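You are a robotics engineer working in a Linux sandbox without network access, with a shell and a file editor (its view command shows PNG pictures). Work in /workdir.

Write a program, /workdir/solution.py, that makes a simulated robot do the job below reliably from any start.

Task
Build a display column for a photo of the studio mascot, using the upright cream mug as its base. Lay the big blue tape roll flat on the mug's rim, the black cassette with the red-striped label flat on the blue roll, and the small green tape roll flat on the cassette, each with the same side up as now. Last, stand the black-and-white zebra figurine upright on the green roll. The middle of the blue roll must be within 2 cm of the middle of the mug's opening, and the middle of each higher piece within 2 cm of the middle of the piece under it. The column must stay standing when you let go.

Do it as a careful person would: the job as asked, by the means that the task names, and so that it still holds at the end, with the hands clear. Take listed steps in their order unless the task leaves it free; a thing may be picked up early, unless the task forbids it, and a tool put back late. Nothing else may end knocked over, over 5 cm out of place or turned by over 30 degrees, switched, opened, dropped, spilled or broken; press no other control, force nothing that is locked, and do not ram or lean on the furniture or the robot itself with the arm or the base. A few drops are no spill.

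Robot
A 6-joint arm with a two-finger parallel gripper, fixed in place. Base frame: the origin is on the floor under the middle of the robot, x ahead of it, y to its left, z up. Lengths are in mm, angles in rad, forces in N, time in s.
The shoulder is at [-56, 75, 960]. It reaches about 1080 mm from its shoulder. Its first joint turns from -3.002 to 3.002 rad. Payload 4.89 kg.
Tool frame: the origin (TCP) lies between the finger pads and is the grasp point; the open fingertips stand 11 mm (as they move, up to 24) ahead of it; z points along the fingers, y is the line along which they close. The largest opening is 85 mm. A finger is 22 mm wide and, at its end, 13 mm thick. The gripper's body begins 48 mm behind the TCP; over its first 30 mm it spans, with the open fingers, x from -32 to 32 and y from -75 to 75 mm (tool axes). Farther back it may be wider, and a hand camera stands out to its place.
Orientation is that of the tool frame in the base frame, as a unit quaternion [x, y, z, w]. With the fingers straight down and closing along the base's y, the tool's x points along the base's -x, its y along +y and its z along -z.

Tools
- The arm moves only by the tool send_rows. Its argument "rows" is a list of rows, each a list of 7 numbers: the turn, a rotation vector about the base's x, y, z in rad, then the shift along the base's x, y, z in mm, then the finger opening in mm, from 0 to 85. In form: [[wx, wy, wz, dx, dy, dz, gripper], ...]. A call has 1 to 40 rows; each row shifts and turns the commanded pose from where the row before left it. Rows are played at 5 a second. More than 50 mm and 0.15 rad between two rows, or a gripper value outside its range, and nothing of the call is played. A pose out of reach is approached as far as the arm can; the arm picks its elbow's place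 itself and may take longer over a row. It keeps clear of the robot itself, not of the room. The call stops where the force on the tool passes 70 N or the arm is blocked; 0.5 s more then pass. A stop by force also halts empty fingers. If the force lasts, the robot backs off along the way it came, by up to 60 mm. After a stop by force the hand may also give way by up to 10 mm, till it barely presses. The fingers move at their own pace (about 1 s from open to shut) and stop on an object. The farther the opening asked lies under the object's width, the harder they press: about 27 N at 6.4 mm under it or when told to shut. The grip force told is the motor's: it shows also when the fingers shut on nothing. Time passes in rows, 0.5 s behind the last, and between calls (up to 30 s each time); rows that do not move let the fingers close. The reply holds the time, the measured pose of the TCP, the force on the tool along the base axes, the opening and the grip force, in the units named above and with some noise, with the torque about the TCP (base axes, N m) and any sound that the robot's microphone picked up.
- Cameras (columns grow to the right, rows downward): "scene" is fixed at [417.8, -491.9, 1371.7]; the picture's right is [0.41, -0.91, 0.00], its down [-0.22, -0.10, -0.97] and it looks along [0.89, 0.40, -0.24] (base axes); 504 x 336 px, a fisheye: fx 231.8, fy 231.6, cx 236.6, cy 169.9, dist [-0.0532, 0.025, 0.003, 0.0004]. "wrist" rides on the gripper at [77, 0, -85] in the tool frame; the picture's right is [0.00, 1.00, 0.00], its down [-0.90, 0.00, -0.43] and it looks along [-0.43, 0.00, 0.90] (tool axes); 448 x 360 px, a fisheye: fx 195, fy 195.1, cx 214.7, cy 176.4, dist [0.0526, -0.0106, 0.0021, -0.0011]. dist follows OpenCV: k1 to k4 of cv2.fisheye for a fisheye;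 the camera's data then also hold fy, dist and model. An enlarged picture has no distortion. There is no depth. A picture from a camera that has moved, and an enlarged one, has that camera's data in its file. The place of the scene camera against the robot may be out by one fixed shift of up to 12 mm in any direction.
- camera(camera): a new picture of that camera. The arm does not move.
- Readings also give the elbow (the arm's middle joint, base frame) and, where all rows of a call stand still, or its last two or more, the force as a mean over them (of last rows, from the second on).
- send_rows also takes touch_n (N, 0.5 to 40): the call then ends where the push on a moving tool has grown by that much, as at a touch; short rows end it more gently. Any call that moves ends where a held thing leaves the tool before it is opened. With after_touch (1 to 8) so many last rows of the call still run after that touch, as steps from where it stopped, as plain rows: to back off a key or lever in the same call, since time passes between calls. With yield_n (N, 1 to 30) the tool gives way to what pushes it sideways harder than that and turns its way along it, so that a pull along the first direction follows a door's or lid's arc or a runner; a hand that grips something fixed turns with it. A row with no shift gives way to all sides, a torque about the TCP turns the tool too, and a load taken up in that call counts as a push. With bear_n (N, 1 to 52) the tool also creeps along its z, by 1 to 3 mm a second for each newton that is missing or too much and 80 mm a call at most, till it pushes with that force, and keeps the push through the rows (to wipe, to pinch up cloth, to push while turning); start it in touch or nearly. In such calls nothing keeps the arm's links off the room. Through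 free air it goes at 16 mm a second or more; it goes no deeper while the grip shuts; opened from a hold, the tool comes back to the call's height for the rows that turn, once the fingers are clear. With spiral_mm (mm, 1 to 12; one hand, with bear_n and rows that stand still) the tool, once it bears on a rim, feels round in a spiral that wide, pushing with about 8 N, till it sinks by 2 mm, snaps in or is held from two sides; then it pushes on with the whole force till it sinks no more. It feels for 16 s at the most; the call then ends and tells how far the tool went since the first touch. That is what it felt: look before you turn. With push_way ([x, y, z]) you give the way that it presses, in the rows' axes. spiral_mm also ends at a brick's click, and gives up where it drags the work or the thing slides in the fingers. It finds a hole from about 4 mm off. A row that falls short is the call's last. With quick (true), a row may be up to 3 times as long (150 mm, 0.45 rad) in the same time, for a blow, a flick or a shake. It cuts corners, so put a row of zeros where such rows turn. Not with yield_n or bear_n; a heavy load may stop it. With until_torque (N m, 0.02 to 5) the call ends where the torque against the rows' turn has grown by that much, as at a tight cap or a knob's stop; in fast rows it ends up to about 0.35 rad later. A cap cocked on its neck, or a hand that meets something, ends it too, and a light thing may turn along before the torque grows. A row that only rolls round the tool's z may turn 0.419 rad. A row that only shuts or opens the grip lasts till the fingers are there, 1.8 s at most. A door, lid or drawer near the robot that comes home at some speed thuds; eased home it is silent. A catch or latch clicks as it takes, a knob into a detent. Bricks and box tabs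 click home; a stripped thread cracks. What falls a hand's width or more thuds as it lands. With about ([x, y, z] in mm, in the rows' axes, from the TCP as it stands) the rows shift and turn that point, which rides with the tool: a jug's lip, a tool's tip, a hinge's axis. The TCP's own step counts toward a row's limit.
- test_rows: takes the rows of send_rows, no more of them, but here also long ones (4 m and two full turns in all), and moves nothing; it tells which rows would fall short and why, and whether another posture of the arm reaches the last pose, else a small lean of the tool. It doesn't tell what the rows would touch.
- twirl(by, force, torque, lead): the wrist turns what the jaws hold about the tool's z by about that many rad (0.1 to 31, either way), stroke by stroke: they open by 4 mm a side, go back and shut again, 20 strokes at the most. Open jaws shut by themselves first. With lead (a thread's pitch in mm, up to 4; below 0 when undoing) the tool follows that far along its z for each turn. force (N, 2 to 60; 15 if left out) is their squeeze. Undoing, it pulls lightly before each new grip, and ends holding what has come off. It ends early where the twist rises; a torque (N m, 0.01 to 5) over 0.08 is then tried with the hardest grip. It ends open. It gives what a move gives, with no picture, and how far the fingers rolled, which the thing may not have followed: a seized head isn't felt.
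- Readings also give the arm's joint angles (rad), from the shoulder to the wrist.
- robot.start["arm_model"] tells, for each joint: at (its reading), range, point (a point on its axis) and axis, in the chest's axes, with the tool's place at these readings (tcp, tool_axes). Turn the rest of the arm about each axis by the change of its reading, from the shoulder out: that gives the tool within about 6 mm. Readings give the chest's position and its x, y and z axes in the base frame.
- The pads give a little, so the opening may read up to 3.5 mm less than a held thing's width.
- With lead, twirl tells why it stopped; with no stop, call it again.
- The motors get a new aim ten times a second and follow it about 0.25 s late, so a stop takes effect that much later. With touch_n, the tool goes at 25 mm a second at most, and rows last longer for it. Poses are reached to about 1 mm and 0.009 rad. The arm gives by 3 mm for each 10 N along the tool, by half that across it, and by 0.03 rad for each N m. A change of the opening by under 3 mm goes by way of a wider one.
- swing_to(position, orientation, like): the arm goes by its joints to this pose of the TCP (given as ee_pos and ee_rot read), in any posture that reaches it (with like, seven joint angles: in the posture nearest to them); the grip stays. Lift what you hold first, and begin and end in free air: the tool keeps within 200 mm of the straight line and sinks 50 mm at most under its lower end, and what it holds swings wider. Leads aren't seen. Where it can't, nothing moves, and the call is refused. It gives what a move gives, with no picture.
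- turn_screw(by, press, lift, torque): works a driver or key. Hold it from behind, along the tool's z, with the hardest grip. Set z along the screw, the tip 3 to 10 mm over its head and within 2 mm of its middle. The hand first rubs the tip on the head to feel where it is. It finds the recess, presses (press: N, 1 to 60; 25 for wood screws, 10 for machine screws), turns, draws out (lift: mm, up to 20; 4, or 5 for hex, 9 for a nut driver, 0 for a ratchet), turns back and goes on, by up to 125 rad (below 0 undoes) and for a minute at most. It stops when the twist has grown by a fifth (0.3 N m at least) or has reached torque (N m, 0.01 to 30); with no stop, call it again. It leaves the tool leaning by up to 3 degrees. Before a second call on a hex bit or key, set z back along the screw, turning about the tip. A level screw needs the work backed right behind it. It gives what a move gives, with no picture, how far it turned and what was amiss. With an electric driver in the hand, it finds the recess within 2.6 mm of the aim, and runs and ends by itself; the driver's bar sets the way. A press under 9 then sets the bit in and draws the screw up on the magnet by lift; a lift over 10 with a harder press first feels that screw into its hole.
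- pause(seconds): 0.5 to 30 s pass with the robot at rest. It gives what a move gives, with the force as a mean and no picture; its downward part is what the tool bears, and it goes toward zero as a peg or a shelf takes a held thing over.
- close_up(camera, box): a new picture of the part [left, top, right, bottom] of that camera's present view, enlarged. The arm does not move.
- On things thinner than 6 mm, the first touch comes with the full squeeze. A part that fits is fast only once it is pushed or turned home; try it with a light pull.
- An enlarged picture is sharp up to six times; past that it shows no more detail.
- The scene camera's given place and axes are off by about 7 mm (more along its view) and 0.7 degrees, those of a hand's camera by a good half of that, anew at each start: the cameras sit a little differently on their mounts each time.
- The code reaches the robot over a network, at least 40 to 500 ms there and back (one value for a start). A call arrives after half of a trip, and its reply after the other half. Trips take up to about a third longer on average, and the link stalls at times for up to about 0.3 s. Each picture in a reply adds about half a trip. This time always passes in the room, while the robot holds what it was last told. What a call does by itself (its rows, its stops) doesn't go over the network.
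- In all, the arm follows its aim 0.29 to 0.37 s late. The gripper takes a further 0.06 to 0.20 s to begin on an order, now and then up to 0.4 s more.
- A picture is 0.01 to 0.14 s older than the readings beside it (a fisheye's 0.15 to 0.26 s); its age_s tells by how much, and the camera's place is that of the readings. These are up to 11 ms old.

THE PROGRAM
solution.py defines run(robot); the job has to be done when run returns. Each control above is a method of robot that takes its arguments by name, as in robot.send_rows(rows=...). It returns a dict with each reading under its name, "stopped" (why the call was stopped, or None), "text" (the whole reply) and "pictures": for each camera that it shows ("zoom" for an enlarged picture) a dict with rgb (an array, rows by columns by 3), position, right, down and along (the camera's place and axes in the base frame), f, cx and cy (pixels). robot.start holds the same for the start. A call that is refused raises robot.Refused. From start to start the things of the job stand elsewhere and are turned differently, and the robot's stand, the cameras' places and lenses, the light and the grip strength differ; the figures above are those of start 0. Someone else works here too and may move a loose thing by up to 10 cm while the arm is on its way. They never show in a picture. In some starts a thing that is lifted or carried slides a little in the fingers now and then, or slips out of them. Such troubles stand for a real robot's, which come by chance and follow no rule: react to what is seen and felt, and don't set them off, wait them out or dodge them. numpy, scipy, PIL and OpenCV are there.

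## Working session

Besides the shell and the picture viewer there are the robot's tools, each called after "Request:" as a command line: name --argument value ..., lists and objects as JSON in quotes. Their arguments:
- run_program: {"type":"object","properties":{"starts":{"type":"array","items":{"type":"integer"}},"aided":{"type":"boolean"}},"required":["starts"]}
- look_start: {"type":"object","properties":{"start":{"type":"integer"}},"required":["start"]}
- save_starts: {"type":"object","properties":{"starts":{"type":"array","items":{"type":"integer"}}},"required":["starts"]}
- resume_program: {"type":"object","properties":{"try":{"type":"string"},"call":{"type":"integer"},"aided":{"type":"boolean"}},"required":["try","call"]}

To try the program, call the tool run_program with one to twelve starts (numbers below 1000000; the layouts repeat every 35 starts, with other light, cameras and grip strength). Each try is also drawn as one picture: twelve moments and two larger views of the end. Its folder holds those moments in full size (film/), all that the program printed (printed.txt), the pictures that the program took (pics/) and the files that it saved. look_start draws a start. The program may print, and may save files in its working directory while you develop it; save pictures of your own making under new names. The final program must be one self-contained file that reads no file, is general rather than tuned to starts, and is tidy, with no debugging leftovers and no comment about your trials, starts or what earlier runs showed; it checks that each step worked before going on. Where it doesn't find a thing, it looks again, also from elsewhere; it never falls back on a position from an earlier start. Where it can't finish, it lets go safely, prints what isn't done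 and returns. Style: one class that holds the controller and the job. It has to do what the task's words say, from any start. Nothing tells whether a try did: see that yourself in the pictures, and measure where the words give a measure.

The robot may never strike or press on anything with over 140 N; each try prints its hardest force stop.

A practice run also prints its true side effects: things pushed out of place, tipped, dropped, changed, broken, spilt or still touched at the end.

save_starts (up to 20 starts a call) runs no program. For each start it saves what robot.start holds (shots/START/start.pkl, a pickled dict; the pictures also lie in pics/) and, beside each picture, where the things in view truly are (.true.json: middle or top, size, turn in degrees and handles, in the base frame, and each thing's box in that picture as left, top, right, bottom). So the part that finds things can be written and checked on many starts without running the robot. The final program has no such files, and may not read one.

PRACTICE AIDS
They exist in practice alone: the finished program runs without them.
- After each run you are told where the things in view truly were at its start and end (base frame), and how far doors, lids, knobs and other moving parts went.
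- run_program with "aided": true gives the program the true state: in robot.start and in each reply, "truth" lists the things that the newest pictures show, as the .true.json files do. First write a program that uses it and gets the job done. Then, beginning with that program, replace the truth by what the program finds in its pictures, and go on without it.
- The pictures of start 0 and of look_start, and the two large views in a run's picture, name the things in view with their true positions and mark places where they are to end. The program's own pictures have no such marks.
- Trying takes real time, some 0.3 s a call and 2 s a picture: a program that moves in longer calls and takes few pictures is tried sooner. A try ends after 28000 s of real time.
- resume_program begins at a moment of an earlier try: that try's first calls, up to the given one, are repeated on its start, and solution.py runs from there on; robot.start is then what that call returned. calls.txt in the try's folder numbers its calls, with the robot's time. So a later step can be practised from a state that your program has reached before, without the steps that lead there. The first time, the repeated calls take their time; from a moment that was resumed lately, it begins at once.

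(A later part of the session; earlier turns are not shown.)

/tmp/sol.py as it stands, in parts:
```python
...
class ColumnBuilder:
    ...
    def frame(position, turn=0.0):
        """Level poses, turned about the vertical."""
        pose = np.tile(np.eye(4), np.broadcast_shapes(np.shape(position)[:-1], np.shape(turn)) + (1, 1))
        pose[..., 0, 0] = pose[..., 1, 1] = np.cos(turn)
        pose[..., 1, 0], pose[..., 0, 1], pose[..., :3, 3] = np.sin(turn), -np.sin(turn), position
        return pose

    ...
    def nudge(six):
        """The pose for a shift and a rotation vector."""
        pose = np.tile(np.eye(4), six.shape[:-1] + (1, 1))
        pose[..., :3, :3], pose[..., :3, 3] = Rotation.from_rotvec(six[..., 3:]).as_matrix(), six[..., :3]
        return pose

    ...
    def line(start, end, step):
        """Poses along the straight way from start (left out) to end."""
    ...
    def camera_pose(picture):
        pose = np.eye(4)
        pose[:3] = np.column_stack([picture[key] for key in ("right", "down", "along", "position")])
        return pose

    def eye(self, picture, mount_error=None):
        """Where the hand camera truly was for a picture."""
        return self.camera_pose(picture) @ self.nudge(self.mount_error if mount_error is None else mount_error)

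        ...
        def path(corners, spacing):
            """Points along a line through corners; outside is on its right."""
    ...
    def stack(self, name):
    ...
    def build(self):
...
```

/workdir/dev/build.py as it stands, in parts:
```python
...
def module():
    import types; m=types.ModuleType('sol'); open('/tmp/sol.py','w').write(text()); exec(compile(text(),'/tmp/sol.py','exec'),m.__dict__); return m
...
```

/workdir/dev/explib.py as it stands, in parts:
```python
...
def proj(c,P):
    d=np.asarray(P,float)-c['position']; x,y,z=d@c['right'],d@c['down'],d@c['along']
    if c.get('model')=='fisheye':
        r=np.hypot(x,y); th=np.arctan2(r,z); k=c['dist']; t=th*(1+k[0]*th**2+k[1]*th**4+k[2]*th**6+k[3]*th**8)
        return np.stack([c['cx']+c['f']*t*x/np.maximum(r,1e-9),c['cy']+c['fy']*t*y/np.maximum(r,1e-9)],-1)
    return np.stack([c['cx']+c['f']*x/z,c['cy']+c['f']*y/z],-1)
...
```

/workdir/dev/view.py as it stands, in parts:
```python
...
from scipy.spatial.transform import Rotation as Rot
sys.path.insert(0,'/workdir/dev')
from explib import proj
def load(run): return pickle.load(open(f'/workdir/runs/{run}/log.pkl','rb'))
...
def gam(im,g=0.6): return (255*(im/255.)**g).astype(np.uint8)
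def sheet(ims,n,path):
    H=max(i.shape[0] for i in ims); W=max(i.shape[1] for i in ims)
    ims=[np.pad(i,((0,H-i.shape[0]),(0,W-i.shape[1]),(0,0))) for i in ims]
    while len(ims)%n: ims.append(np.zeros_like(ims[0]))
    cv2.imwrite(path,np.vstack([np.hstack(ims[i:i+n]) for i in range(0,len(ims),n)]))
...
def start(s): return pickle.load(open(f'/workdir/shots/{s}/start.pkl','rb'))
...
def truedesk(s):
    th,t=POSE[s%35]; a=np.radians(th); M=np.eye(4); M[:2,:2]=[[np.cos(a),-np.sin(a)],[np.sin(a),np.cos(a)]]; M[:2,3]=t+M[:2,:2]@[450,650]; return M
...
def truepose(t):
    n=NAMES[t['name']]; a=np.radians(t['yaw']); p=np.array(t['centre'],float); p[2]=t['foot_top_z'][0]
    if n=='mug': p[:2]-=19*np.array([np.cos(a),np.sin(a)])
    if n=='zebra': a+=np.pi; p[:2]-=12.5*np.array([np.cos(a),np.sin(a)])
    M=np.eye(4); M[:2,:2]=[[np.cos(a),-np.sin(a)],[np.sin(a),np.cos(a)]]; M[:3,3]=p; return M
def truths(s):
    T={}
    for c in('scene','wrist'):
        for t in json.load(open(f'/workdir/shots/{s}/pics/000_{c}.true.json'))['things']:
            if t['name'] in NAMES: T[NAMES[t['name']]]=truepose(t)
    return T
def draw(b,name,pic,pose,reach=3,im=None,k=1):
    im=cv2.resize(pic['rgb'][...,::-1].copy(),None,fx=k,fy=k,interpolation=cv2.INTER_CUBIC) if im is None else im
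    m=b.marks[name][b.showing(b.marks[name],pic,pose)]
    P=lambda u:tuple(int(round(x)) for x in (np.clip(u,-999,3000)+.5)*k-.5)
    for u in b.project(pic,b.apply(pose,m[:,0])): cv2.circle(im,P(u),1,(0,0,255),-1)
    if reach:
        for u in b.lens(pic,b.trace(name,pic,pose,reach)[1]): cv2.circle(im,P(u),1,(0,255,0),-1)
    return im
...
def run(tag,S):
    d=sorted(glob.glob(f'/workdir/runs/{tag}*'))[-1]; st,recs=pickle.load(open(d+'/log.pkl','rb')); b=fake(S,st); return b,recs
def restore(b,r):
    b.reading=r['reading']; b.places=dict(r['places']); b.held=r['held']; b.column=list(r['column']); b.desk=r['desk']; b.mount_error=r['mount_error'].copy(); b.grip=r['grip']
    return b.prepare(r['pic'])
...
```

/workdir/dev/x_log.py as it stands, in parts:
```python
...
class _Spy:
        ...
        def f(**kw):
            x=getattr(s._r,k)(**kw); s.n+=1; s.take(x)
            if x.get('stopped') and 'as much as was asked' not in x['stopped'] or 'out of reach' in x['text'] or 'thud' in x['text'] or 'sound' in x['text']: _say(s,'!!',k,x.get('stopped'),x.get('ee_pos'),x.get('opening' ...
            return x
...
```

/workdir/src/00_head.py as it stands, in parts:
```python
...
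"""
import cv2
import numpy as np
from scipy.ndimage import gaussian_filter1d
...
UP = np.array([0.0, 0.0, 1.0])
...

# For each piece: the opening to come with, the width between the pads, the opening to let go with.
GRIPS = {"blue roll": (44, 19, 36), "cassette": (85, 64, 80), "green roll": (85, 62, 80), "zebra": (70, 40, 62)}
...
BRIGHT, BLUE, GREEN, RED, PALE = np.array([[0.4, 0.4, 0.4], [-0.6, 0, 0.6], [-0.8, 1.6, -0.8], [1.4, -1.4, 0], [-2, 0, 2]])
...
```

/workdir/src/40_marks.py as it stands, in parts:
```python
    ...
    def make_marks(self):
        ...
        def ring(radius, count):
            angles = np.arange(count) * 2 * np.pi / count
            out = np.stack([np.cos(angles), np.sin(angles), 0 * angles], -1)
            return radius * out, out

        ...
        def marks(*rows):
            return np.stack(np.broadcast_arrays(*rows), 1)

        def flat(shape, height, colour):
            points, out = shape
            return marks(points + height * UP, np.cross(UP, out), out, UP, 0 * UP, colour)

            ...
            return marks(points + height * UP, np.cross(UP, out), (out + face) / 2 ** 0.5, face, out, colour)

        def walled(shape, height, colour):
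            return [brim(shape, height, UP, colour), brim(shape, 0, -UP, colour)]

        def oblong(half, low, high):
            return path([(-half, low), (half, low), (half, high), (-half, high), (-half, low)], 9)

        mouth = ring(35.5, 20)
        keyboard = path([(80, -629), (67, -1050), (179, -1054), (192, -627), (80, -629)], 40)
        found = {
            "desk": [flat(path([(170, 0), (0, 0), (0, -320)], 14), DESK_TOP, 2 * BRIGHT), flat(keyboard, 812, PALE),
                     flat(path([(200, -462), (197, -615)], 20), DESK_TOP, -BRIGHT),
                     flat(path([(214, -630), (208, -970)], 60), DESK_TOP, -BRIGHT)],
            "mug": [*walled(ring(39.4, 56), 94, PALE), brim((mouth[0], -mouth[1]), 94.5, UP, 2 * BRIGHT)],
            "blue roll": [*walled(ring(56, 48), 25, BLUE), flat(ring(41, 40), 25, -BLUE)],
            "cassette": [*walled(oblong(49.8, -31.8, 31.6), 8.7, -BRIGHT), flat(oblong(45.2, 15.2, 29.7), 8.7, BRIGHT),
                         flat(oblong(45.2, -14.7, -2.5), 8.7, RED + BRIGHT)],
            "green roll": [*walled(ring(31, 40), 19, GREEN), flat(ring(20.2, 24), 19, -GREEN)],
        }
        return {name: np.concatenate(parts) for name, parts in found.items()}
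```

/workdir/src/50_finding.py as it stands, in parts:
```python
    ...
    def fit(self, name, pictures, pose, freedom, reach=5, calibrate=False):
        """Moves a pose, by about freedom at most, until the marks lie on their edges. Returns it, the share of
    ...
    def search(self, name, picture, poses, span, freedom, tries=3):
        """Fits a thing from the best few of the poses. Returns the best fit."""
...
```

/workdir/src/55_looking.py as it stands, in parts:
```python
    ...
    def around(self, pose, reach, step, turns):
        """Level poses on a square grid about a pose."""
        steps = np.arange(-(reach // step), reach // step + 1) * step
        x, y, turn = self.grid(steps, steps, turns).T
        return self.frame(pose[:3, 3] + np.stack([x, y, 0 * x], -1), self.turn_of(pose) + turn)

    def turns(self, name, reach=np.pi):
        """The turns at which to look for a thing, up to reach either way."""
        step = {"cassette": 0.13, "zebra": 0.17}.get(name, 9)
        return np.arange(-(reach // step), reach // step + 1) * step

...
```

View /workdir/start0/pics/000_scene.png

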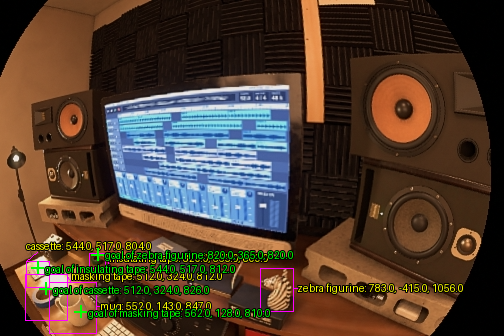

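```bash
cd /workdir; ls runs; ls runs/013_start28 runs/012_start11; cat runs/012_start11/trace.txt | tail -60; python3 - <<'E'
import pickle,numpy as np,sys
sys.path.insert(0,'dev')
from view import *
for s in range(35):
    D=np.linalg.inv(truedesk(s)); T=truths(s)
    st=start(s); base=np.add(st['arm_model']['point'][0],st['chest position'])
    print(s,'base',np.round((D@np.r_[base,1])[:3]),*[f"{n[:4]} {np.round((D@T[n])[:2,3]).astype(int).tolist()}{'' if n not in('mug','cassette','zebra') else round(np.degrees(np.arctan2((D@T[n])[1,0],(D@T[n])[0,0])))}" for n in ('mug','blue roll','cassette','green roll','zebra') if n in T])
E
```

```text
002_start1
004_start0
005_start14
006_start0
007_start2
008_start0
008_start1
008_start12
008_start22
008_start25
008_start29
008_start6
008_start9
009_start11
010_start11
011_start11
012_start11
013_start28
014_start28
runs/012_start11:
calls.txt
film
film.png
log.pkl
pics
printed.txt
solution.py
trace.txt

runs/013_start28:
calls.txt
film
film.png
log.pkl
pics
printed.txt
solution.py
trace.txt
12 33   #5 blue roll 0.99 349 err [-0.7, -0.5, 0.0] tilt 0.0/0
12 33   #5 blue roll 1.0 351 err [-0.7, -0.5, 0.0] tilt 0.0/0
12 33  mount [-0.6, 1.0, 1.1, 0.0, 0.3, 0.4]
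12 33   #5 desk 0.96 53 
12 33 stack blue roll
12 33 pick blue roll
15 38   #6 blue roll 0.99 74 err [-0.2, -0.1, 0.0] tilt 0.0/0
18 44   #7 blue roll 0.95 62 err [-0.2, 0.1, 0.0] tilt 0.0/0
23 52   #8 blue roll 0.98 54 err [-0.8, 0.5, -0.4] tilt 0.6/0
23 52  held 19.8 tilt 0.5 [-0.2, 0.6, 1.5, 2.1, 1.6, 1.5]
23 52 put blue roll
23 52 locate mug
25 60   #9 mug 0.98 55 err [-0.6, 0.9, 0.0] tilt 0.0/0
26 60   #10 blue roll 0.98 55 err [0.3, 0.3, 0.7] tilt 0.9/1
28 63   #11 blue roll 0.95 53 err [-0.5, 0.2, 0.5] tilt 0.1/0
28 63 lower
30 64   #12 blue roll 0.96 54 err [0.1, -0.2, 0.1] tilt 0.1/0
35 73  miss 0.1 [0.2, 0.1, 0.1] 19.8
36 73   #13 blue roll 0.98 54 err [0.2, -0.2, 0.3] tilt 0.1/0
36 73 let_go
39 80 locate blue roll
41 82   #14 blue roll 0.99 87 err [0.1, -0.2, 0.0] tilt 0.0/0
41 82 stack cassette
41 82 pick cassette
44 90   #15 cassette 0.9 72 err [-0.6, 0.6, 0.0] tilt 0.0/0
46 92   #16 cassette 0.81 65 err [-0.5, 0.3, 0.0] tilt 0.0/0
49 97   #17 cassette 0.81 65 err [-0.7, 0.4, 0.0] tilt 0.0/0
54 106   #18 cassette 0.84 57 err [-0.8, 0.8, -0.2] tilt 0.9/0
54 106  held 64.0 tilt 0.3 [0.0, 0.8, 1.2, 2.0, 1.6, -0.8]
54 106 put cassette
54 106 locate blue roll
56 109   #19 blue roll 1.0 88 err [0.1, 0.1, 0.0] tilt 0.0/0
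57 109   #20 cassette 0.86 59 err [0.3, 1.0, 0.5] tilt 1.3/1
59 112   #21 cassette 0.86 59 err [-0.7, 0.9, 1.0] tilt 0.7/1
59 112 lower
61 114   #22 cassette 0.9 61 err [0.2, 0.7, 1.0] tilt 0.9/1
66 123  miss 1.7 [-0.4, 0.7, 1.5] 64.0
67 123   #23 cassette 0.86 60 err [-1.1, 0.8, 1.8] tilt 1.2/2
67 123 let_go
70 129 locate cassette
72 132   #24 cassette 0.81 65 err [-0.6, 0.8, 0.0] tilt 0.0/0
72 132 stack green roll
72 132 pick green roll
75 137   #25 green roll 0.69 44 err [-0.6, -0.3, 0.0] tilt 0.0/0
78 142   #26 green roll 0.8 51 err [-0.3, -0.2, 0.0] tilt 0.0/0
83 151   #27 green roll 0.75 42 err [1.0, -1.3, -1.1] tilt 0.9/0
83 151  held 62.1 tilt 25.8 [-0.1, 0.9, 1.2, 2.5, 1.8, 0.6]
83 151 put green roll
83 151 locate cassette
85 156   #28 cassette 0.81 64 err [-0.1, 0.6, 0.0] tilt 0.0/0
86 156   #29 green roll 0.76 42 err [0.4, -0.2, -0.5] tilt 0.6/1
88 159   #30 green roll 0.86 48 err [0.5, -1.1, -0.6] tilt 1.1/1
88 159 lower
90 161   #31 green roll 0.85 47 err [0.8, -1.1, 0.4] tilt 0.5/2
95 170  miss -0.1 [0.1, 0.4, 0.2] 62.1
96 170   #32 green roll 0.77 43 err [0.2, -0.4, 0.1] tilt 0.3/1
96 170 let_go
99 177 locate green roll
101 180   #33 green roll 0.62 40 err [0.1, 0.6, 0.0] tilt 0.0/0
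113 211 end cpu 23
0 base [-390. -650.  960.] mug [113, -523]124 blue [62, -326] cass [94, -133]-90 gree [370, -285] zebr [328, -1077]68
1 base [-340.    0.  960.] mug [53, -516]73 blue [102, -306] cass [51, -137]-90 gree [342, -245]
2 base [-391. -149.  960.] mug [113, -515]145 blue [164, -212] cass [49, -149]-90 gree [352, -314]
3 base [-408. -808.  960.] mug [42, -471]-51 blue [89, -309] cass [113, -176]-90 gree [245, -322] zebr [328, -1077]68
4 base [-358. -458.  960.] mug [56, -521]99 blue [119, -342] cass [129, -140]-90 gree [319, -175]
5 base [-408. -808.  960.] mug [256, -359]180 blue [89, -340] cass [78, -152]-90 gree [262, -248] zebr [328, -1077]68
6 base [-458.  -57.  960.] mug [123, -530]76 blue [197, -313] cass [128, -136]-90 gree [347, -178] zebr [328, -1077]68
7 base [-457. -808.  960.] mug [67, -465]-142 blue [93, -328] cass [109, -186]-90 gree [213, -381] zebr [328, -1077]68
8 base [-558. -358.  960.] mug [75, -452]-178 blue [60, -280] cass [193, -342]-90 zebr [328, -1077]68
9 base [-490. -750.  960.] mug [73, -502]-9 blue [90, -340] cass [45, -216]-90 gree [332, -283] zebr [328, -1077]68
10 base [-408. -808.  960.] mug [97, -502]175 blue [90, -359] cass [43, -215]-90 gree [276, -282] zebr [328, -1077]68
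11 base [-358. -808.  960.] mug [90, -487]-162 blue [68, -335] cass [75, -176]-90 gree [261, -226] zebr [328, -1077]68
12 base [-500. -789.  960.] mug [113, -477]-146 blue [199, -296] cass [63, -184]-90 gree [351, -292]
13 base [-341.    0.  960.] mug [81, -485]-86 blue [204, -215] cass [57, -221]-90 gree [352, -132]
14 base [-408. -808.  960.] mug [93, -492]167 blue [54, -323] cass [47, -182]-90 gree [194, -212] zebr [328, -1077]68
15 base [-341. -500.  960.] mug [101, -537]62 blue [68, -348] cass [184, -236]-90 gree [306, -272] zebr [328, -1077]68
16 base [-409. -757.  960.] mug [125, -538]175 blue [61, -364] cass [48, -233]-90 gree [241, -320] zebr [328, -1077]68
17 base [-551. -489.  960.] mug [116, -488]160 blue [158, -261] cass [30, -211]-90 gree [353, -296]
18 base [-458. -807.  960.] mug [103, -497]156 blue [90, -340] cass [139, -213]-90 gree [288, -381] zebr [328, -1077]68
19 base [-491. -350.  960.] mug [83, -549]121 blue [138, -356] cass [62, -206]-90 gree [380, -349] zebr [328, -1077]68
20 base [-408. -808.  960.] mug [90, -521]90 blue [59, -337] cass [183, -215]-90 gree [67, -137] zebr [328, -1077]68
21 base [-341. -200.  960.] mug [129, -499]179 blue [94, -355] cass [187, -207]-90 gree [392, -322] zebr [328, -1077]68
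22 base [-459.   42.  960.] mug [114, -446]-130 blue [53, -148] cass [199, -294]-90 gree [368, -271]
23 base [-390. -650.  960.] mug [241, -392]97 blue [94, -449] cass [70, -192]-90 gree [361, -215] zebr [328, -1077]68
24 base [-458. -858.  960.] mug [103, -486]-162 blue [64, -360] cass [82, -159]-90 gree [223, -354] zebr [328, -1077]68
25 base [-551. -490.  960.] mug [79, -560]100 blue [75, -358] cass [80, -161]-90 gree [360, -230] zebr [328, -1077]68
26 base [-358. -757.  960.] mug [79, -502]-136 blue [85, -347] cass [169, -215]-90 gree [230, -375] zebr [328, -1077]68
27 base [-509. -393.  960.] mug [68, -539]109 blue [76, -373] cass [125, -173]-90 gree [395, -382] zebr [328, -1077]68
28 base [-359. -808.  960.] mug [72, -473]-31 blue [91, -324] cass [122, -177]-90 gree [219, -185] zebr [328, -1077]68
29 base [-240.  100.  960.] mug [78, -520]-111 blue [55, -357] cass [183, -312]-90 gree [336, -292] zebr [328, -1077]68
30 base [-491. -650.  960.] mug [123, -525]-167 blue [63, -369] cass [106, -201]-90 gree [364, -405] zebr [328, -1077]68
31 base [-409. -757.  960.] mug [101, -537]-4 blue [83, -414] cass [30, -228]-90 gree [251, -214] zebr [328, -1077]68
32 base [-391. -800.  960.] mug [110, -537]115 blue [65, -341] cass [87, -182]-90 gree [289, -270] zebr [328, -1077]68
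33 base [-358. -458.  960.] mug [84, -496]98 blue [90, -340] cass [106, -168]-90 gree [304, -196] zebr [328, -1077]68
34 base [-408. -593.  960.] mug [92, -489]-127 blue [79, -361] cass [106, -132]-90 gree [324, -380] zebr [328, -1077]68
```

```bash
cd /workdir/dev; cat > /tmp/z1.py <<'E'
import sys; sys.path.insert(0,'/workdir/dev')
from view import *; import build
S=build.module()
b,recs=run('013_start28',S)
ims=[]
for i,r in enumerate(recs):
    p=r['pic']
    if 'zebra' in r['truth'] and p.get('model')!='fisheye':
        t=r['truth']['zebra']; Z=truepose(t); e=np.linalg.inv(Z)@b.camera_pose(p)@b.nudge(r['mount_error'])
        if np.linalg.norm(e[:3,3])<400:
            print(i,np.round(e[:3,3]),round(p['f']),np.round(r['mount_error']*[1,1,1,57,57,57],1),t['centre'],t['yaw'])
            im=p['rgb'][...,::-1].copy(); cv2.putText(im,str(i),(5,20),0,0.7,(0,255,0),2); ims.append(im)
sheet(ims,4,'/tmp/z.png')
E
python3 /tmp/z1.py
```

```text
36 [ -4. 164.  11.] 689 [-4.   0.5  1.7  0.1 -0.1  0.1] [367.0, -671.0, 1056.0] -157.0
37 [ -1. 150.  51.] 587 [-4.   0.5  1.7  0.1 -0.1  0.1] [367.0, -671.0, 1056.0] -157.0
38 [ 80. 144.  21.] 620 [-4.   0.5  1.7  0.1 -0.1  0.1] [367.0, -671.0, 1056.0] -157.0
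39 [155.  91.  56.] 671 [-4.   0.5  1.7  0.1 -0.1  0.1] [367.0, -671.0, 1056.0] -157.0
40 [172.  32.  89.] 719 [-4.   0.5  1.7  0.1 -0.1  0.1] [367.0, -671.0, 1056.0] -157.0
41 [-85. 138.  19.] 658 [-4.   0.5  1.7  0.1 -0.1  0.1] [367.0, -671.0, 1056.0] -157.0
42 [-149.   99.   57.] 716 [-4.   0.5  1.7  0.1 -0.1  0.1] [367.0, -671.0, 1056.0] -157.0
43 [ -4. 154. 145.] 748 [-4.   0.5  1.7  0.1 -0.1  0.1] [367.0, -671.0, 1056.0] -157.0
```

View /tmp/z.png

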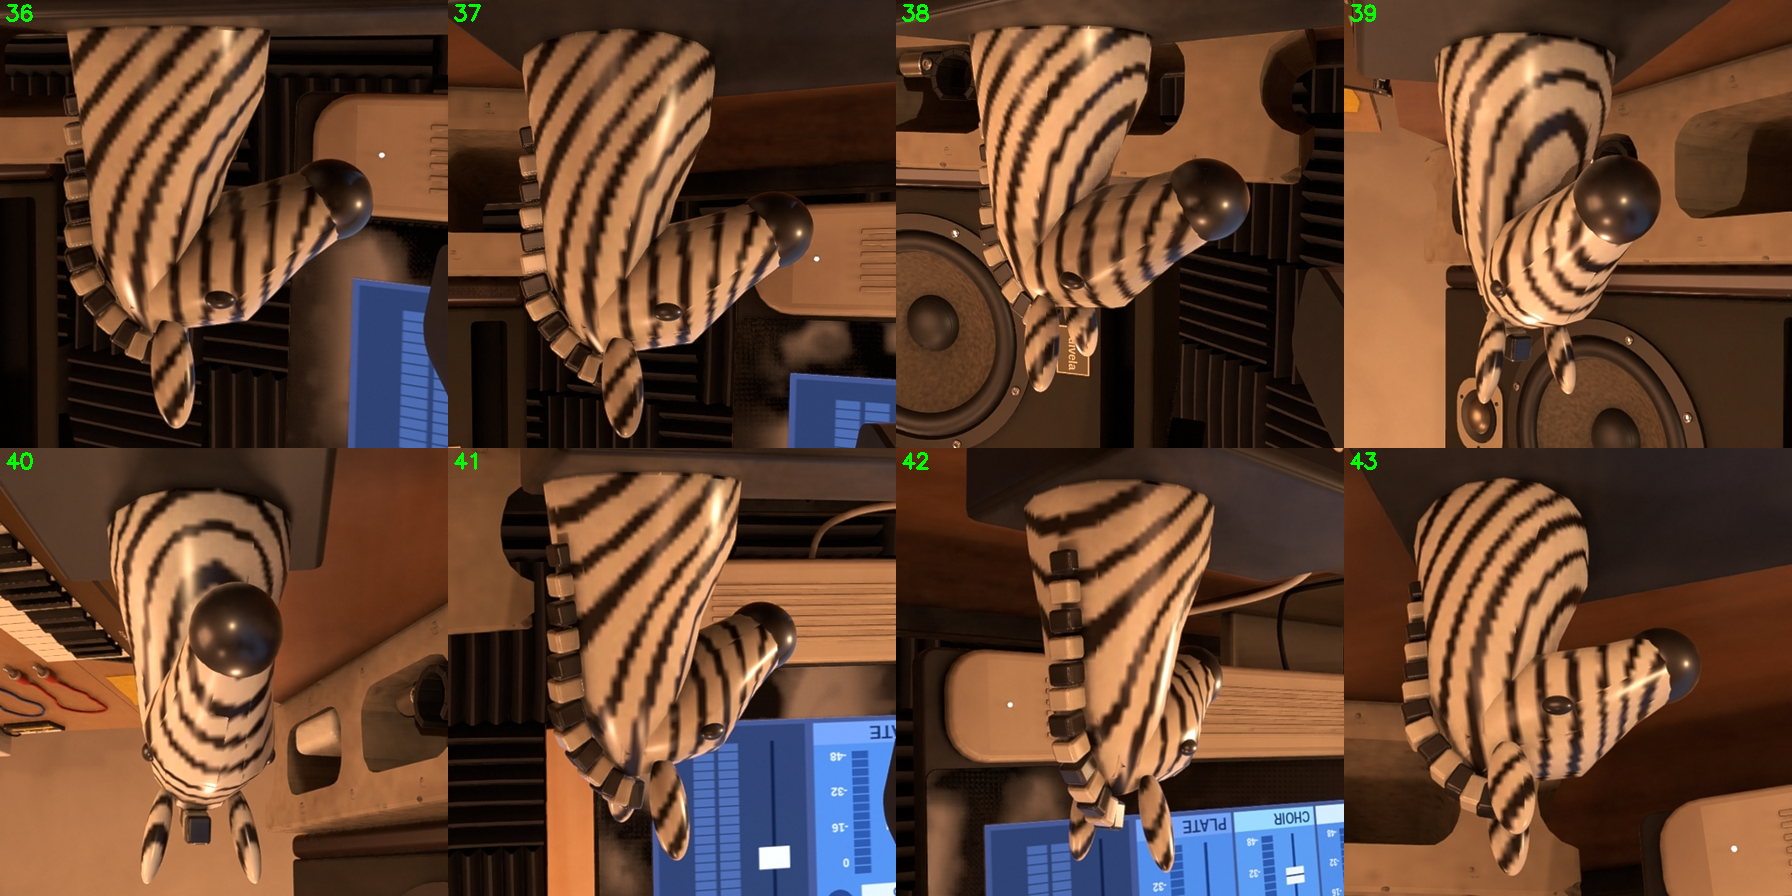

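```bash
cd /workdir/dev; cat > /tmp/z2.py <<'E'
import sys; sys.path.insert(0,'/workdir/dev')
from view import *; import build
from scipy.ndimage import gaussian_filter
S=build.module()
b,recs=run('013_start28',S)
V=[]
for i in range(36,44):
    r=recs[i]; p=r['pic']; Z=truepose(r['truth']['zebra']); e=np.linalg.inv(Z)@b.camera_pose(p)@b.nudge(r['mount_error'])
    V.append(dict(p,position=e[:3,3],right=e[:3,0],down=e[:3,1],along=e[:3,2]))
pickle.dump(V,open('/tmp/zviews.pkl','wb'))
xs=np.arange(-30,52,0.4); zs=np.arange(90,-3,-0.4); X,Zz=np.meshgrid(xs,zs)
def samp(c,P):
    q=proj(c,P).astype(np.float32); g=np.log(cv2.GaussianBlur(c['rgb'].astype(np.float32).mean(2),(0,0),1)+12)
    return cv2.remap(g,q[...,0],q[...,1],cv2.INTER_LINEAR)
ys=np.arange(0,27,0.5); C=[]
for y in ys:
    P=np.stack([X,0*X+y,Zz],-1); I=[samp(V[k],P) for k in (0,1,2,5,7)]
    N=[]
    for a in I:
        m=gaussian_filter(a,5); a=a-m; N.append(a/np.sqrt(gaussian_filter(a*a,5)+0.003))
    c=[gaussian_filter(N[1]*N[k],5) for k in (0,2,3,4)]
    c=np.sort(c,0); C.append(c[1:].mean(0))
C=np.array(C); D=ys[C.argmax(0)]; Q=C.max(0)
pickle.dump((xs,zs,D,Q),open('/tmp/zdepth.pkl','wb'))
for z in range(2,74,6):
    j=np.abs(zs-z).argmin(); print(z,' '.join('%4.1f'%D[j,np.abs(xs-x).argmin()] if Q[j,np.abs(xs-x).argmin()]>0.6 else '   .' for x in range(-24,42,3)))
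print('  ',' '.join('%4d'%x for x in range(-24,42,3)))
im=cv2.applyColorMap((D/27*255).astype(np.uint8),cv2.COLORMAP_JET); im[Q<0.55]=0
P=np.stack([X,gaussian_filter(D,2),Zz],-1); q=proj(V[1],P).astype(np.float32); t=cv2.remap(V[1]['rgb'][...,::-1].copy(),q[...,0],q[...,1],cv2.INTER_LINEAR)
cv2.imwrite('/tmp/z.png',cv2.resize(np.hstack([im,t]),None,fx=3,fy=3))
E
python3 /tmp/z2.py
```

```text
2    .    .    . 18.5 19.5    .    .    . 23.5 23.5 23.0    .    .    .    .    .    .    .    .    .    .    .
8    .    .    .    . 20.5 22.0 22.0 23.0 23.5 24.0 22.0 21.5    . 19.5    . 11.5    .    .    .    .    .    .
14    .    .    . 17.0 18.5 19.5 20.5 22.0 22.0 22.0 22.0    .    .    .    .    .    .    .    .    .    .    .
20    .    .    .    . 17.5 19.0 19.5 20.5 21.0 20.0 19.5 20.0    . 14.0    .    .    .    .    .    .    .    .
26    .    .    . 14.0 15.5 17.0 18.0 19.0 18.5 19.0    . 15.5 15.5    .    .    .    .    .    .    .    .    .
32    .    .    . 11.0    . 16.0 17.0 17.5 17.5    . 15.0 15.0    .    .    .    .    .    .    .    .    .  1.5
38    .    .    .    . 14.0 15.0 16.0 17.0 17.0 14.5 14.5 10.0    .    .    .    .    .    .    .  8.5  8.0    .
44    .    .    .  3.5 12.5 14.0 15.0 16.0 14.5 14.0 13.0 11.0    . 10.5 10.0 11.0 11.0 10.5 10.5 10.0  9.5    .
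50    .  5.5    .  3.0 11.0 13.5 14.0 13.5 13.0 13.5 14.0 13.5 13.5 13.5 13.0 13.0 12.5 11.0 10.5  7.5  7.0    .
56    .    .    .  4.0  1.5 11.5 12.0 12.5 13.0 13.5 14.5 15.0 15.5 15.0  2.5  0.0  4.5    .  6.0    .    .    .
62    .  4.5  4.5  3.5  3.5  0.0  0.0    . 13.0 12.0 12.0    .    .    .  0.0    .    .  0.0    .    .    .    .
68    .    .    .  3.0  3.5    .    .    .    .    .    .    .    .    .    .    .    .    .    .    .    .    .
    -24  -21  -18  -15  -12   -9   -6   -3    0    3    6    9   12   15   18   21   24   27   30   33   36   39
```

View /tmp/z.png

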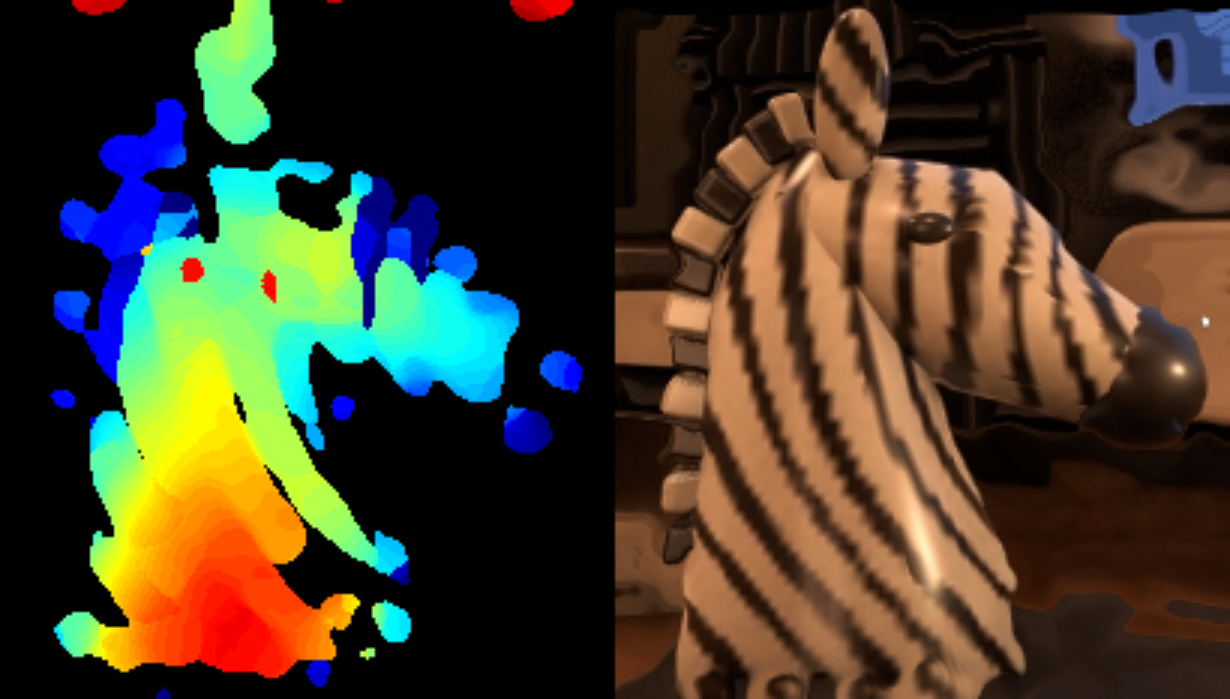

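```bash
cd /workdir/dev; cat > /tmp/z3.py <<'E'
import sys; sys.path.insert(0,'/workdir/dev')
from view import *
from scipy.ndimage import gaussian_filter
from scipy.optimize import minimize
V=pickle.load(open('/tmp/zviews.pkl','rb'))
G=[]
for c in V:
    g=np.log(c['rgb'].astype(np.float32).mean(2)+12); a=gaussian_filter(g,2.0)-gaussian_filter(g,14); G.append(a/np.sqrt(gaussian_filter(a*a,14)+0.004))
NZ=[0,14,28,42,54,64]
def neck(p,z,a):
    c=np.interp(z,NZ,p[:6]); r=np.interp(z,NZ,p[6:12]); ry=np.interp(z,NZ,p[12:18])
    return np.stack([c+r*np.cos(a),ry*np.sin(a),z],-1)
HS=[2,12,22,34]
def head(p,x,a):
    c=np.interp(x,HS,p[:4]); r=np.interp(x,HS,p[4:8]); ry=np.interp(x,HS,p[8:12])
    return np.stack([x,ry*np.sin(a),c+r*np.cos(a)],-1)
pn=np.array([.5,1,-1,-3,-5,-5, 23,22,19,16,13,9, 23.5,22,18.5,16,13,9.]); ph=np.array([59,55.5,51,44, 12,16,15,11, 13,15.3,13,10.])
def inside(P):
    z=P[...,2]; c=np.interp(z,NZ,pn[:6]); r=np.interp(z,NZ,pn[6:12]); A=(np.hypot(P[...,0]-c,P[...,1])<r-1)&(z<66)&(z>0)
    x=P[...,0]; c=np.interp(x,HS,ph[:4]); r=np.interp(x,HS,ph[8:12]); B=(np.hypot(P[...,2]-c,P[...,1])<r-1)&(x>0)&(x<36)
    return A|B|(np.linalg.norm(P-[39,0,41],axis=-1)<10.5)|((np.abs(P[...,1])<3.5)&(P[...,0]<-15)&(P[...,0]>-25)&(z>15)&(z<70))
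def weights(f,p,U,A,sign):
    P=f(p,U,A); N=sign*np.cross(f(p,U,A+.01)-P,f(p,U+.1,A)-P); N/=np.linalg.norm(N,axis=-1,keepdims=True); W=[]
    for c in V:
        d=c['position']-P; d/=np.linalg.norm(d,axis=-1,keepdims=True); w=np.clip(np.sum(d*N,-1)-.3,0,1)
        for t in np.arange(3,60,3): w=w*~inside(P+t*d)
        W.append(w)
    return np.array(W)
def vals(f,p,U,A,ims):
    P=f(p,U,A); return np.array([cv2.remap(g,*proj(c,P).astype(np.float32).transpose(2,0,1),cv2.INTER_LINEAR) for c,g in zip(V,ims)])
out=[]
for f,p,u,sign in((neck,pn,np.arange(1,64,.7),1),(head,ph,np.arange(3,34,.5),-1)):
    U,A=np.meshgrid(u,np.radians(np.arange(0,181,2.)),indexing='ij'); W=weights(f,p,U,A,sign); p0=p.copy()
    def cost(q):
        I=vals(f,q,U,A,G); m=(I*W).sum(0)/(W.sum(0)+1e-6); return (W*np.minimum((I-m)**2,1.5)).sum()/W.sum()+2e-4*np.sum((q-p0)**2)
    r=minimize(cost,p,method='Powell',options=dict(maxiter=4,xtol=.05)); print(cost(p),r.fun,np.round(r.x,1).reshape(3,-1)); p[:]=r.x
    U,A=np.meshgrid(np.arange(u[-1]+1,u[0]-1,-.1),np.radians(np.arange(-10,190,.25)),indexing='ij'); W=weights(f,p,U,A,sign)**2
    I=vals(f,p,U,A,[np.float32(c['rgb'].mean(2)) for c in V]); m=(I*W).sum(0)/(W.sum(0)+1e-6)
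    out.append((U,A,m)); 
pickle.dump((pn,ph,out),open('/tmp/zsurf.pkl','wb'))
ims=[]
for U,A,m in out:
    im=cv2.cvtColor(gam(np.clip(m*1.3,0,255),.8),cv2.COLOR_GRAY2BGR)
    for a in range(0,181,20): x=int((a+10)*4); cv2.line(im,(x,0),(x,im.shape[0]),(0,200,0),1); cv2.putText(im,str(a),(x,12),0,.45,(0,255,255),1)
    for z in range(0,70,5): y=int((U[0,0]-z)*10); cv2.line(im,(0,y),(800,y),(0,200,0),1); cv2.putText(im,str(z),(0,y),0,.45,(0,255,255),1)
    ims.append(im)
cv2.imwrite('/tmp/z.png',np.vstack(ims))
E
python3 /tmp/z3.py
```

```text
0.15248861303408895 0.10505838085466385 [[ 0.5  0.8 -1.4 -3.1 -4.  -4. ]
 [24.3 22.3 18.4 15.2 11.9  7.1]
 [24.2 22.9 18.3 15.8 13.3  8.6]]
0.16571370706221283 0.12848884087584622 [[56.4 55.4 51.9 43.7]
 [11.9 15.6 14.1 10. ]
 [13.2 16.  13.   9.7]]
```

View /tmp/z.png

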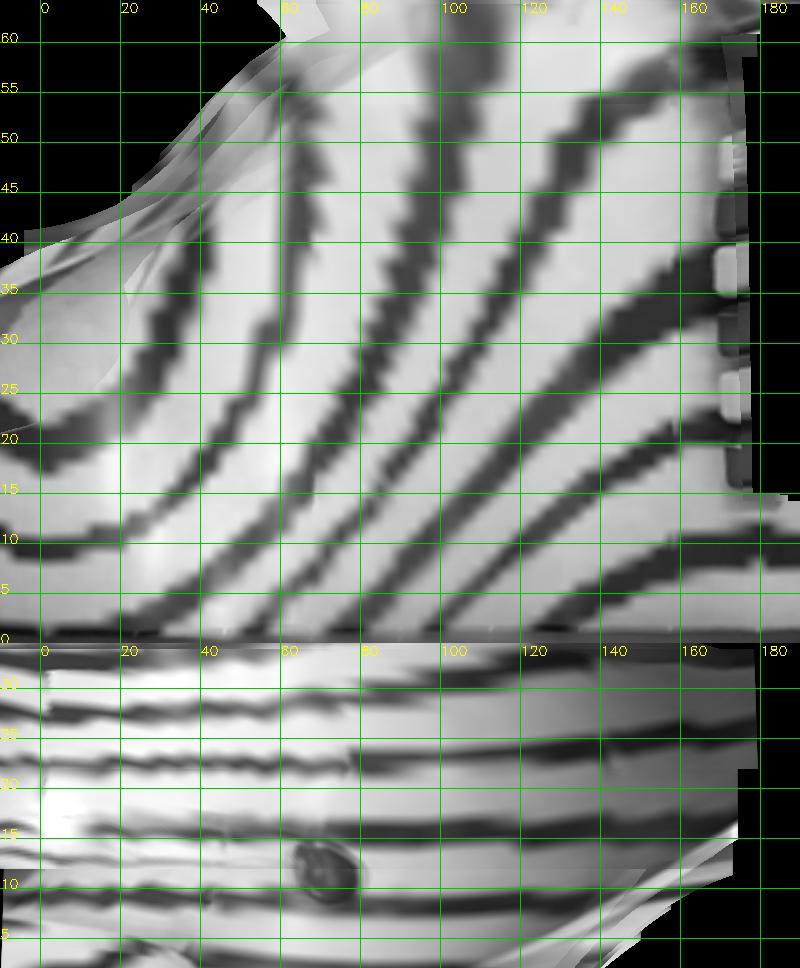

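```bash
cd /workdir; python3 - <<'E'
import re
p='src/00_head.py'; s=open(p).read()
s=s.replace('''# For each piece: the opening''','''# The zebra stands on the origin and faces along x. Its neck's sections (z, middle x, radius), its head's
# (x, middle z, radius), and their stripes: the width, then points as degrees round and mm along.
NECK = [(0, 0.5, 24.2), (14, 0.8, 22.6), (28, -1.4, 18.4), (42, -3.1, 15.5), (54, -4, 12.7), (64, -4, 8)]
HEAD = [(2, 57.5, 13.5), (10, 56, 15.3), (18, 54.2, 15), (26, 49.5, 12.5), (34, 43.7, 9.9)]
NECK_STRIPES = [
    (3.5, [(0, 20), (15, 21.5), (27, 27), (33, 33), (38, 40)]),
    (2.2, [(0, 9.5), (20, 11), (38, 17), (52, 25), (60, 35), (65, 48)]),
    (3.0, [(25, 3), (50, 10), (70, 18), (84, 29), (96, 43), (104, 57)]),
    (2.4, [(56, 3), (80, 13.5), (101, 26), (118, 38), (133, 51), (150, 56)]),
    (3.3, [(80, 3), (100, 12), (120, 21.5), (142, 30.5), (162, 35.5)]),
    (2.4, [(100, 2.5), (120, 10), (140, 16.5), (165, 21.5)]),
    (3.3, [(130, 3), (145, 6.5), (160, 9), (180, 9.5)]),
]
HEAD_STRIPES = [
    (2.2, [(0, 9), (60, 9), (95, 8), (130, 8)]),
    (2.2, [(0, 15.7), (160, 15.7)]),
    (2.0, [(0, 22.5), (70, 22.7), (140, 24), (180, 25.5)]),
    (1.8, [(0, 27.5), (70, 28.5), (120, 32)]),
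]

# For each piece: the opening''')
open(p,'w').write(s)
p='src/40_marks.py'; s=open(p).read()
s=s.replace('''        mouth = ring(35.5, 20)''','''        def stripes(sections, table, axes):
            along, middle, radius = np.transpose(sections)
            for (width, corners), side in itertools.product(table, (1, -1)):
                angle, at = (np.interp(np.linspace(0, len(corners) - 1, 200), range(len(corners)), values)
                             for values in np.transpose(corners))
                normal = np.stack([np.cos(np.radians(angle)), side * np.sin(np.radians(angle)), 0 * at], -1)
                points = np.interp(at, along, radius)[:, None] * normal + np.stack(
                    [np.interp(at, along, middle), 0 * at, at], -1)
                way = np.gradient(points, axis=0)
                steps = np.linalg.norm(way, axis=1)
                some = np.searchsorted(steps.cumsum(), np.arange(2, steps.sum(), 6))
                points, way, normal = (rows[some][:, axes] for rows in (points, way / steps[:, None], normal + 0.2 * UP))
                for out in (np.cross(way, normal), np.cross(normal, way)):
                    yield marks(points + width / 2 * out, way, 0.6 * out, normal, 0 * UP, -BRIGHT)

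        mouth = ring(35.5, 20)''')
s=s.replace('''flat(ring(20.2, 24), 19, -GREEN)],
''','''flat(ring(20.2, 24), 19, -GREEN)],
            "zebra": [*stripes(NECK, NECK_STRIPES, [0, 1, 2]), *stripes(HEAD, HEAD_STRIPES, [2, 1, 0])],
''')
open(p,'w').write(s)
p='src/00_head.py'; s=open(p).read()
s=s.replace('import cv2\n','import itertools\n\nimport cv2\n',1)
open(p,'w').write(s)
E
cat > /tmp/z4.py <<'E'
import sys,time; sys.path.insert(0,'/workdir/dev')
from view import *; import build
S=build.module(); ims=[]
for tag,lo in(('012_start11',34),('013_start28',34),('014_start28',0)):
    b,recs=run(tag,S); print(len(b.marks['zebra']))
    for i,r in enumerate(recs):
        if i<lo or 'zebra' not in r['truth'] or r['pic'].get('model')=='fisheye': continue
        if tag[:3]=='014': r['mount_error']=np.array([-4,.5,1.7,.1/57,-.1/57,.1/57]); 
        p=restore(b,r); b.desk=truedesk(int(tag.split('start')[1])); Z=truepose(r['truth']['zebra']); b.places={}
        t=time.time(); f=b.search('zebra',p,b.around(Z@b.frame([5,-7,0],.13),14,2,b.turns('zebra',.3)),2,S.ON_TABLE)
        g=b.fit('zebra',[p],Z,S.LOOSE,3)
        e=lambda f:(np.round((np.linalg.inv(Z)@f[0])[:3,3],1),np.round(np.degrees(Rot.from_matrix((np.linalg.inv(Z)@f[0])[:3,:3]).as_rotvec()),1),round(f[1],2),f[2])
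        print(tag,i,np.round((np.linalg.inv(Z)@b.eye(p))[:3,3]),*e(f),'|',*e(g),round(time.time()-t,1))
        ims.append(draw(b,'zebra',p,f[0]))
sheet(ims,5,'/tmp/z.png')
E
python3 /tmp/z4.py
```

```text
316
012_start11 34 [106.  31. 149.] [ 1.7 -0.7  0. ] [0.  0.  0.6] 0.61 106 | [-2.6 -1.1 -7.7] [-0.1 -2.3 -1.8] 0.7 121 0.7
012_start11 35 [-13. 131. 175.] [ 0.6 -0.7  0. ] [0.  0.  3.7] 0.81 137 | [ 1.  -3.2 -4.6] [-0.6 -0.1  1.3] 0.94 159 0.4
012_start11 36 [-102.    4.  149.] [0.1 1.5 0. ] [ 0.   0.  -1.3] 0.59 95 | [ 2.8  0.7 -2.5] [-0.3 -2.7  0.3] 0.66 107 0.5
012_start11 37 [-35. -61. 217.] [-1.2  0.8  0. ] [0.  0.  1.8] 0.71 130 | [ 0.8  2.2 -4.7] [ 0.2 -0.5 -1.3] 0.81 146 0.3
012_start11 38 [ 36. -28. 186.] [-0.2  1.2  0. ] [ 0.   0.  -0.3] 0.62 116 | [-1.   1.6 -4.6] [0.7 0.2 0.8] 0.67 128 0.4
316
013_start28 34 [558. 512. 121.] [-13.4 -14.4   0. ] [ 0.   0.  -2.3] 0.0 0 | [-0.  0.  0.] [0. 0. 0.] 0.0 0 0.2
013_start28 35 [673. 605.  87.] [-13.4 -14.4   0. ] [ 0.   0.  -2.3] 0.0 0 | [-0.  0.  0.] [0. 0. 0.] 0.0 0 0.2
013_start28 36 [ -4. 164.  11.] [ 0.3 -1.4  0. ] [0.  0.  1.4] 0.94 136 | [ 0.2 -1.  -0. ] [0.5 0.2 1.5] 0.94 136 0.2
013_start28 37 [ -1. 150.  51.] [0.1 0.6 0. ] [0.  0.  2.3] 0.91 138 | [-0.3 -1.5 -0.2] [-2.   0.4  1. ] 0.95 146 0.3
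013_start28 38 [ 80. 144.  21.] [0.1 0.9 0. ] [ 0.  0. -0.] 0.92 135 | [-0.2  0.4  0.2] [-0.9  0.7 -0.1] 0.94 137 0.3
013_start28 39 [155.  91.  56.] [0.9 0.8 0. ] [ 0.   0.  -0.6] 0.86 140 | [-0.4  0.2 -0.8] [ 0.3 -0.3 -0.9] 0.84 136 0.4
013_start28 40 [172.  32.  89.] [0.5 0.7 0. ] [ 0.   0.  -1.3] 0.72 127 | [-1.1  0.4 -1.8] [ 0.4 -1.8 -0.8] 0.78 137 0.5
013_start28 41 [-85. 138.  19.] [ 1.  -1.8  0. ] [0.  0.  0.4] 0.87 122 | [-2.9  2.7 -0.5] [ 2.3  2.1 -0.7] 0.87 118 0.4
013_start28 42 [-149.   99.   57.] [-0.5 -0.1  0. ] [ 0.  0. -0.] 0.76 106 | [ 2.2 -1.6 -0.9] [-0.2 -0.5 -0.7] 0.81 113 0.3
013_start28 43 [ -4. 154. 145.] [0.2 0.1 0. ] [0.  0.  2.1] 0.94 152 | [ 0.1 -1.  -1. ] [-0.9  0.   1. ] 0.96 155 0.3
316
014_start28 3 [ 76.   4. 150.] [-0.5 -4.8  0. ] [0.  0.  9.6] 0.44 65 | [-1.6  0.9 -5. ] [ 0.4 -2.1 -0.3] 0.63 97 0.4
014_start28 10 [-75.  -4. 147.] [ 1.8 -0.3  0. ] [ 0.   0.  -0.5] 0.88 120 | [ 2.1 -0.3  0.2] [-0.  -0.9 -0.3] 0.88 119 0.3
014_start28 17 [  9. 113.  51.] [ 0.3 -0.1  0. ] [0.  0.  0.7] 0.92 123 | [-0.6 -1.   1.2] [-0.4  1.1  1.7] 0.95 125 0.3
014_start28 24 [ -6. 111. -26.] [-0.3  2.3  0. ] [0.  0.  0.2] 0.81 52 | [-0.5  2.4  0. ] [1.6 0.4 0.6] 0.77 50 0.3
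014_start28 31 [ 25. 111. -32.] [0.7 2.5 0. ] [ 0.   0.  -0.6] 0.76 44 | [ 1.   3.3 -0. ] [ 1.8 -0.7  0.2] 0.77 46 0.3
```

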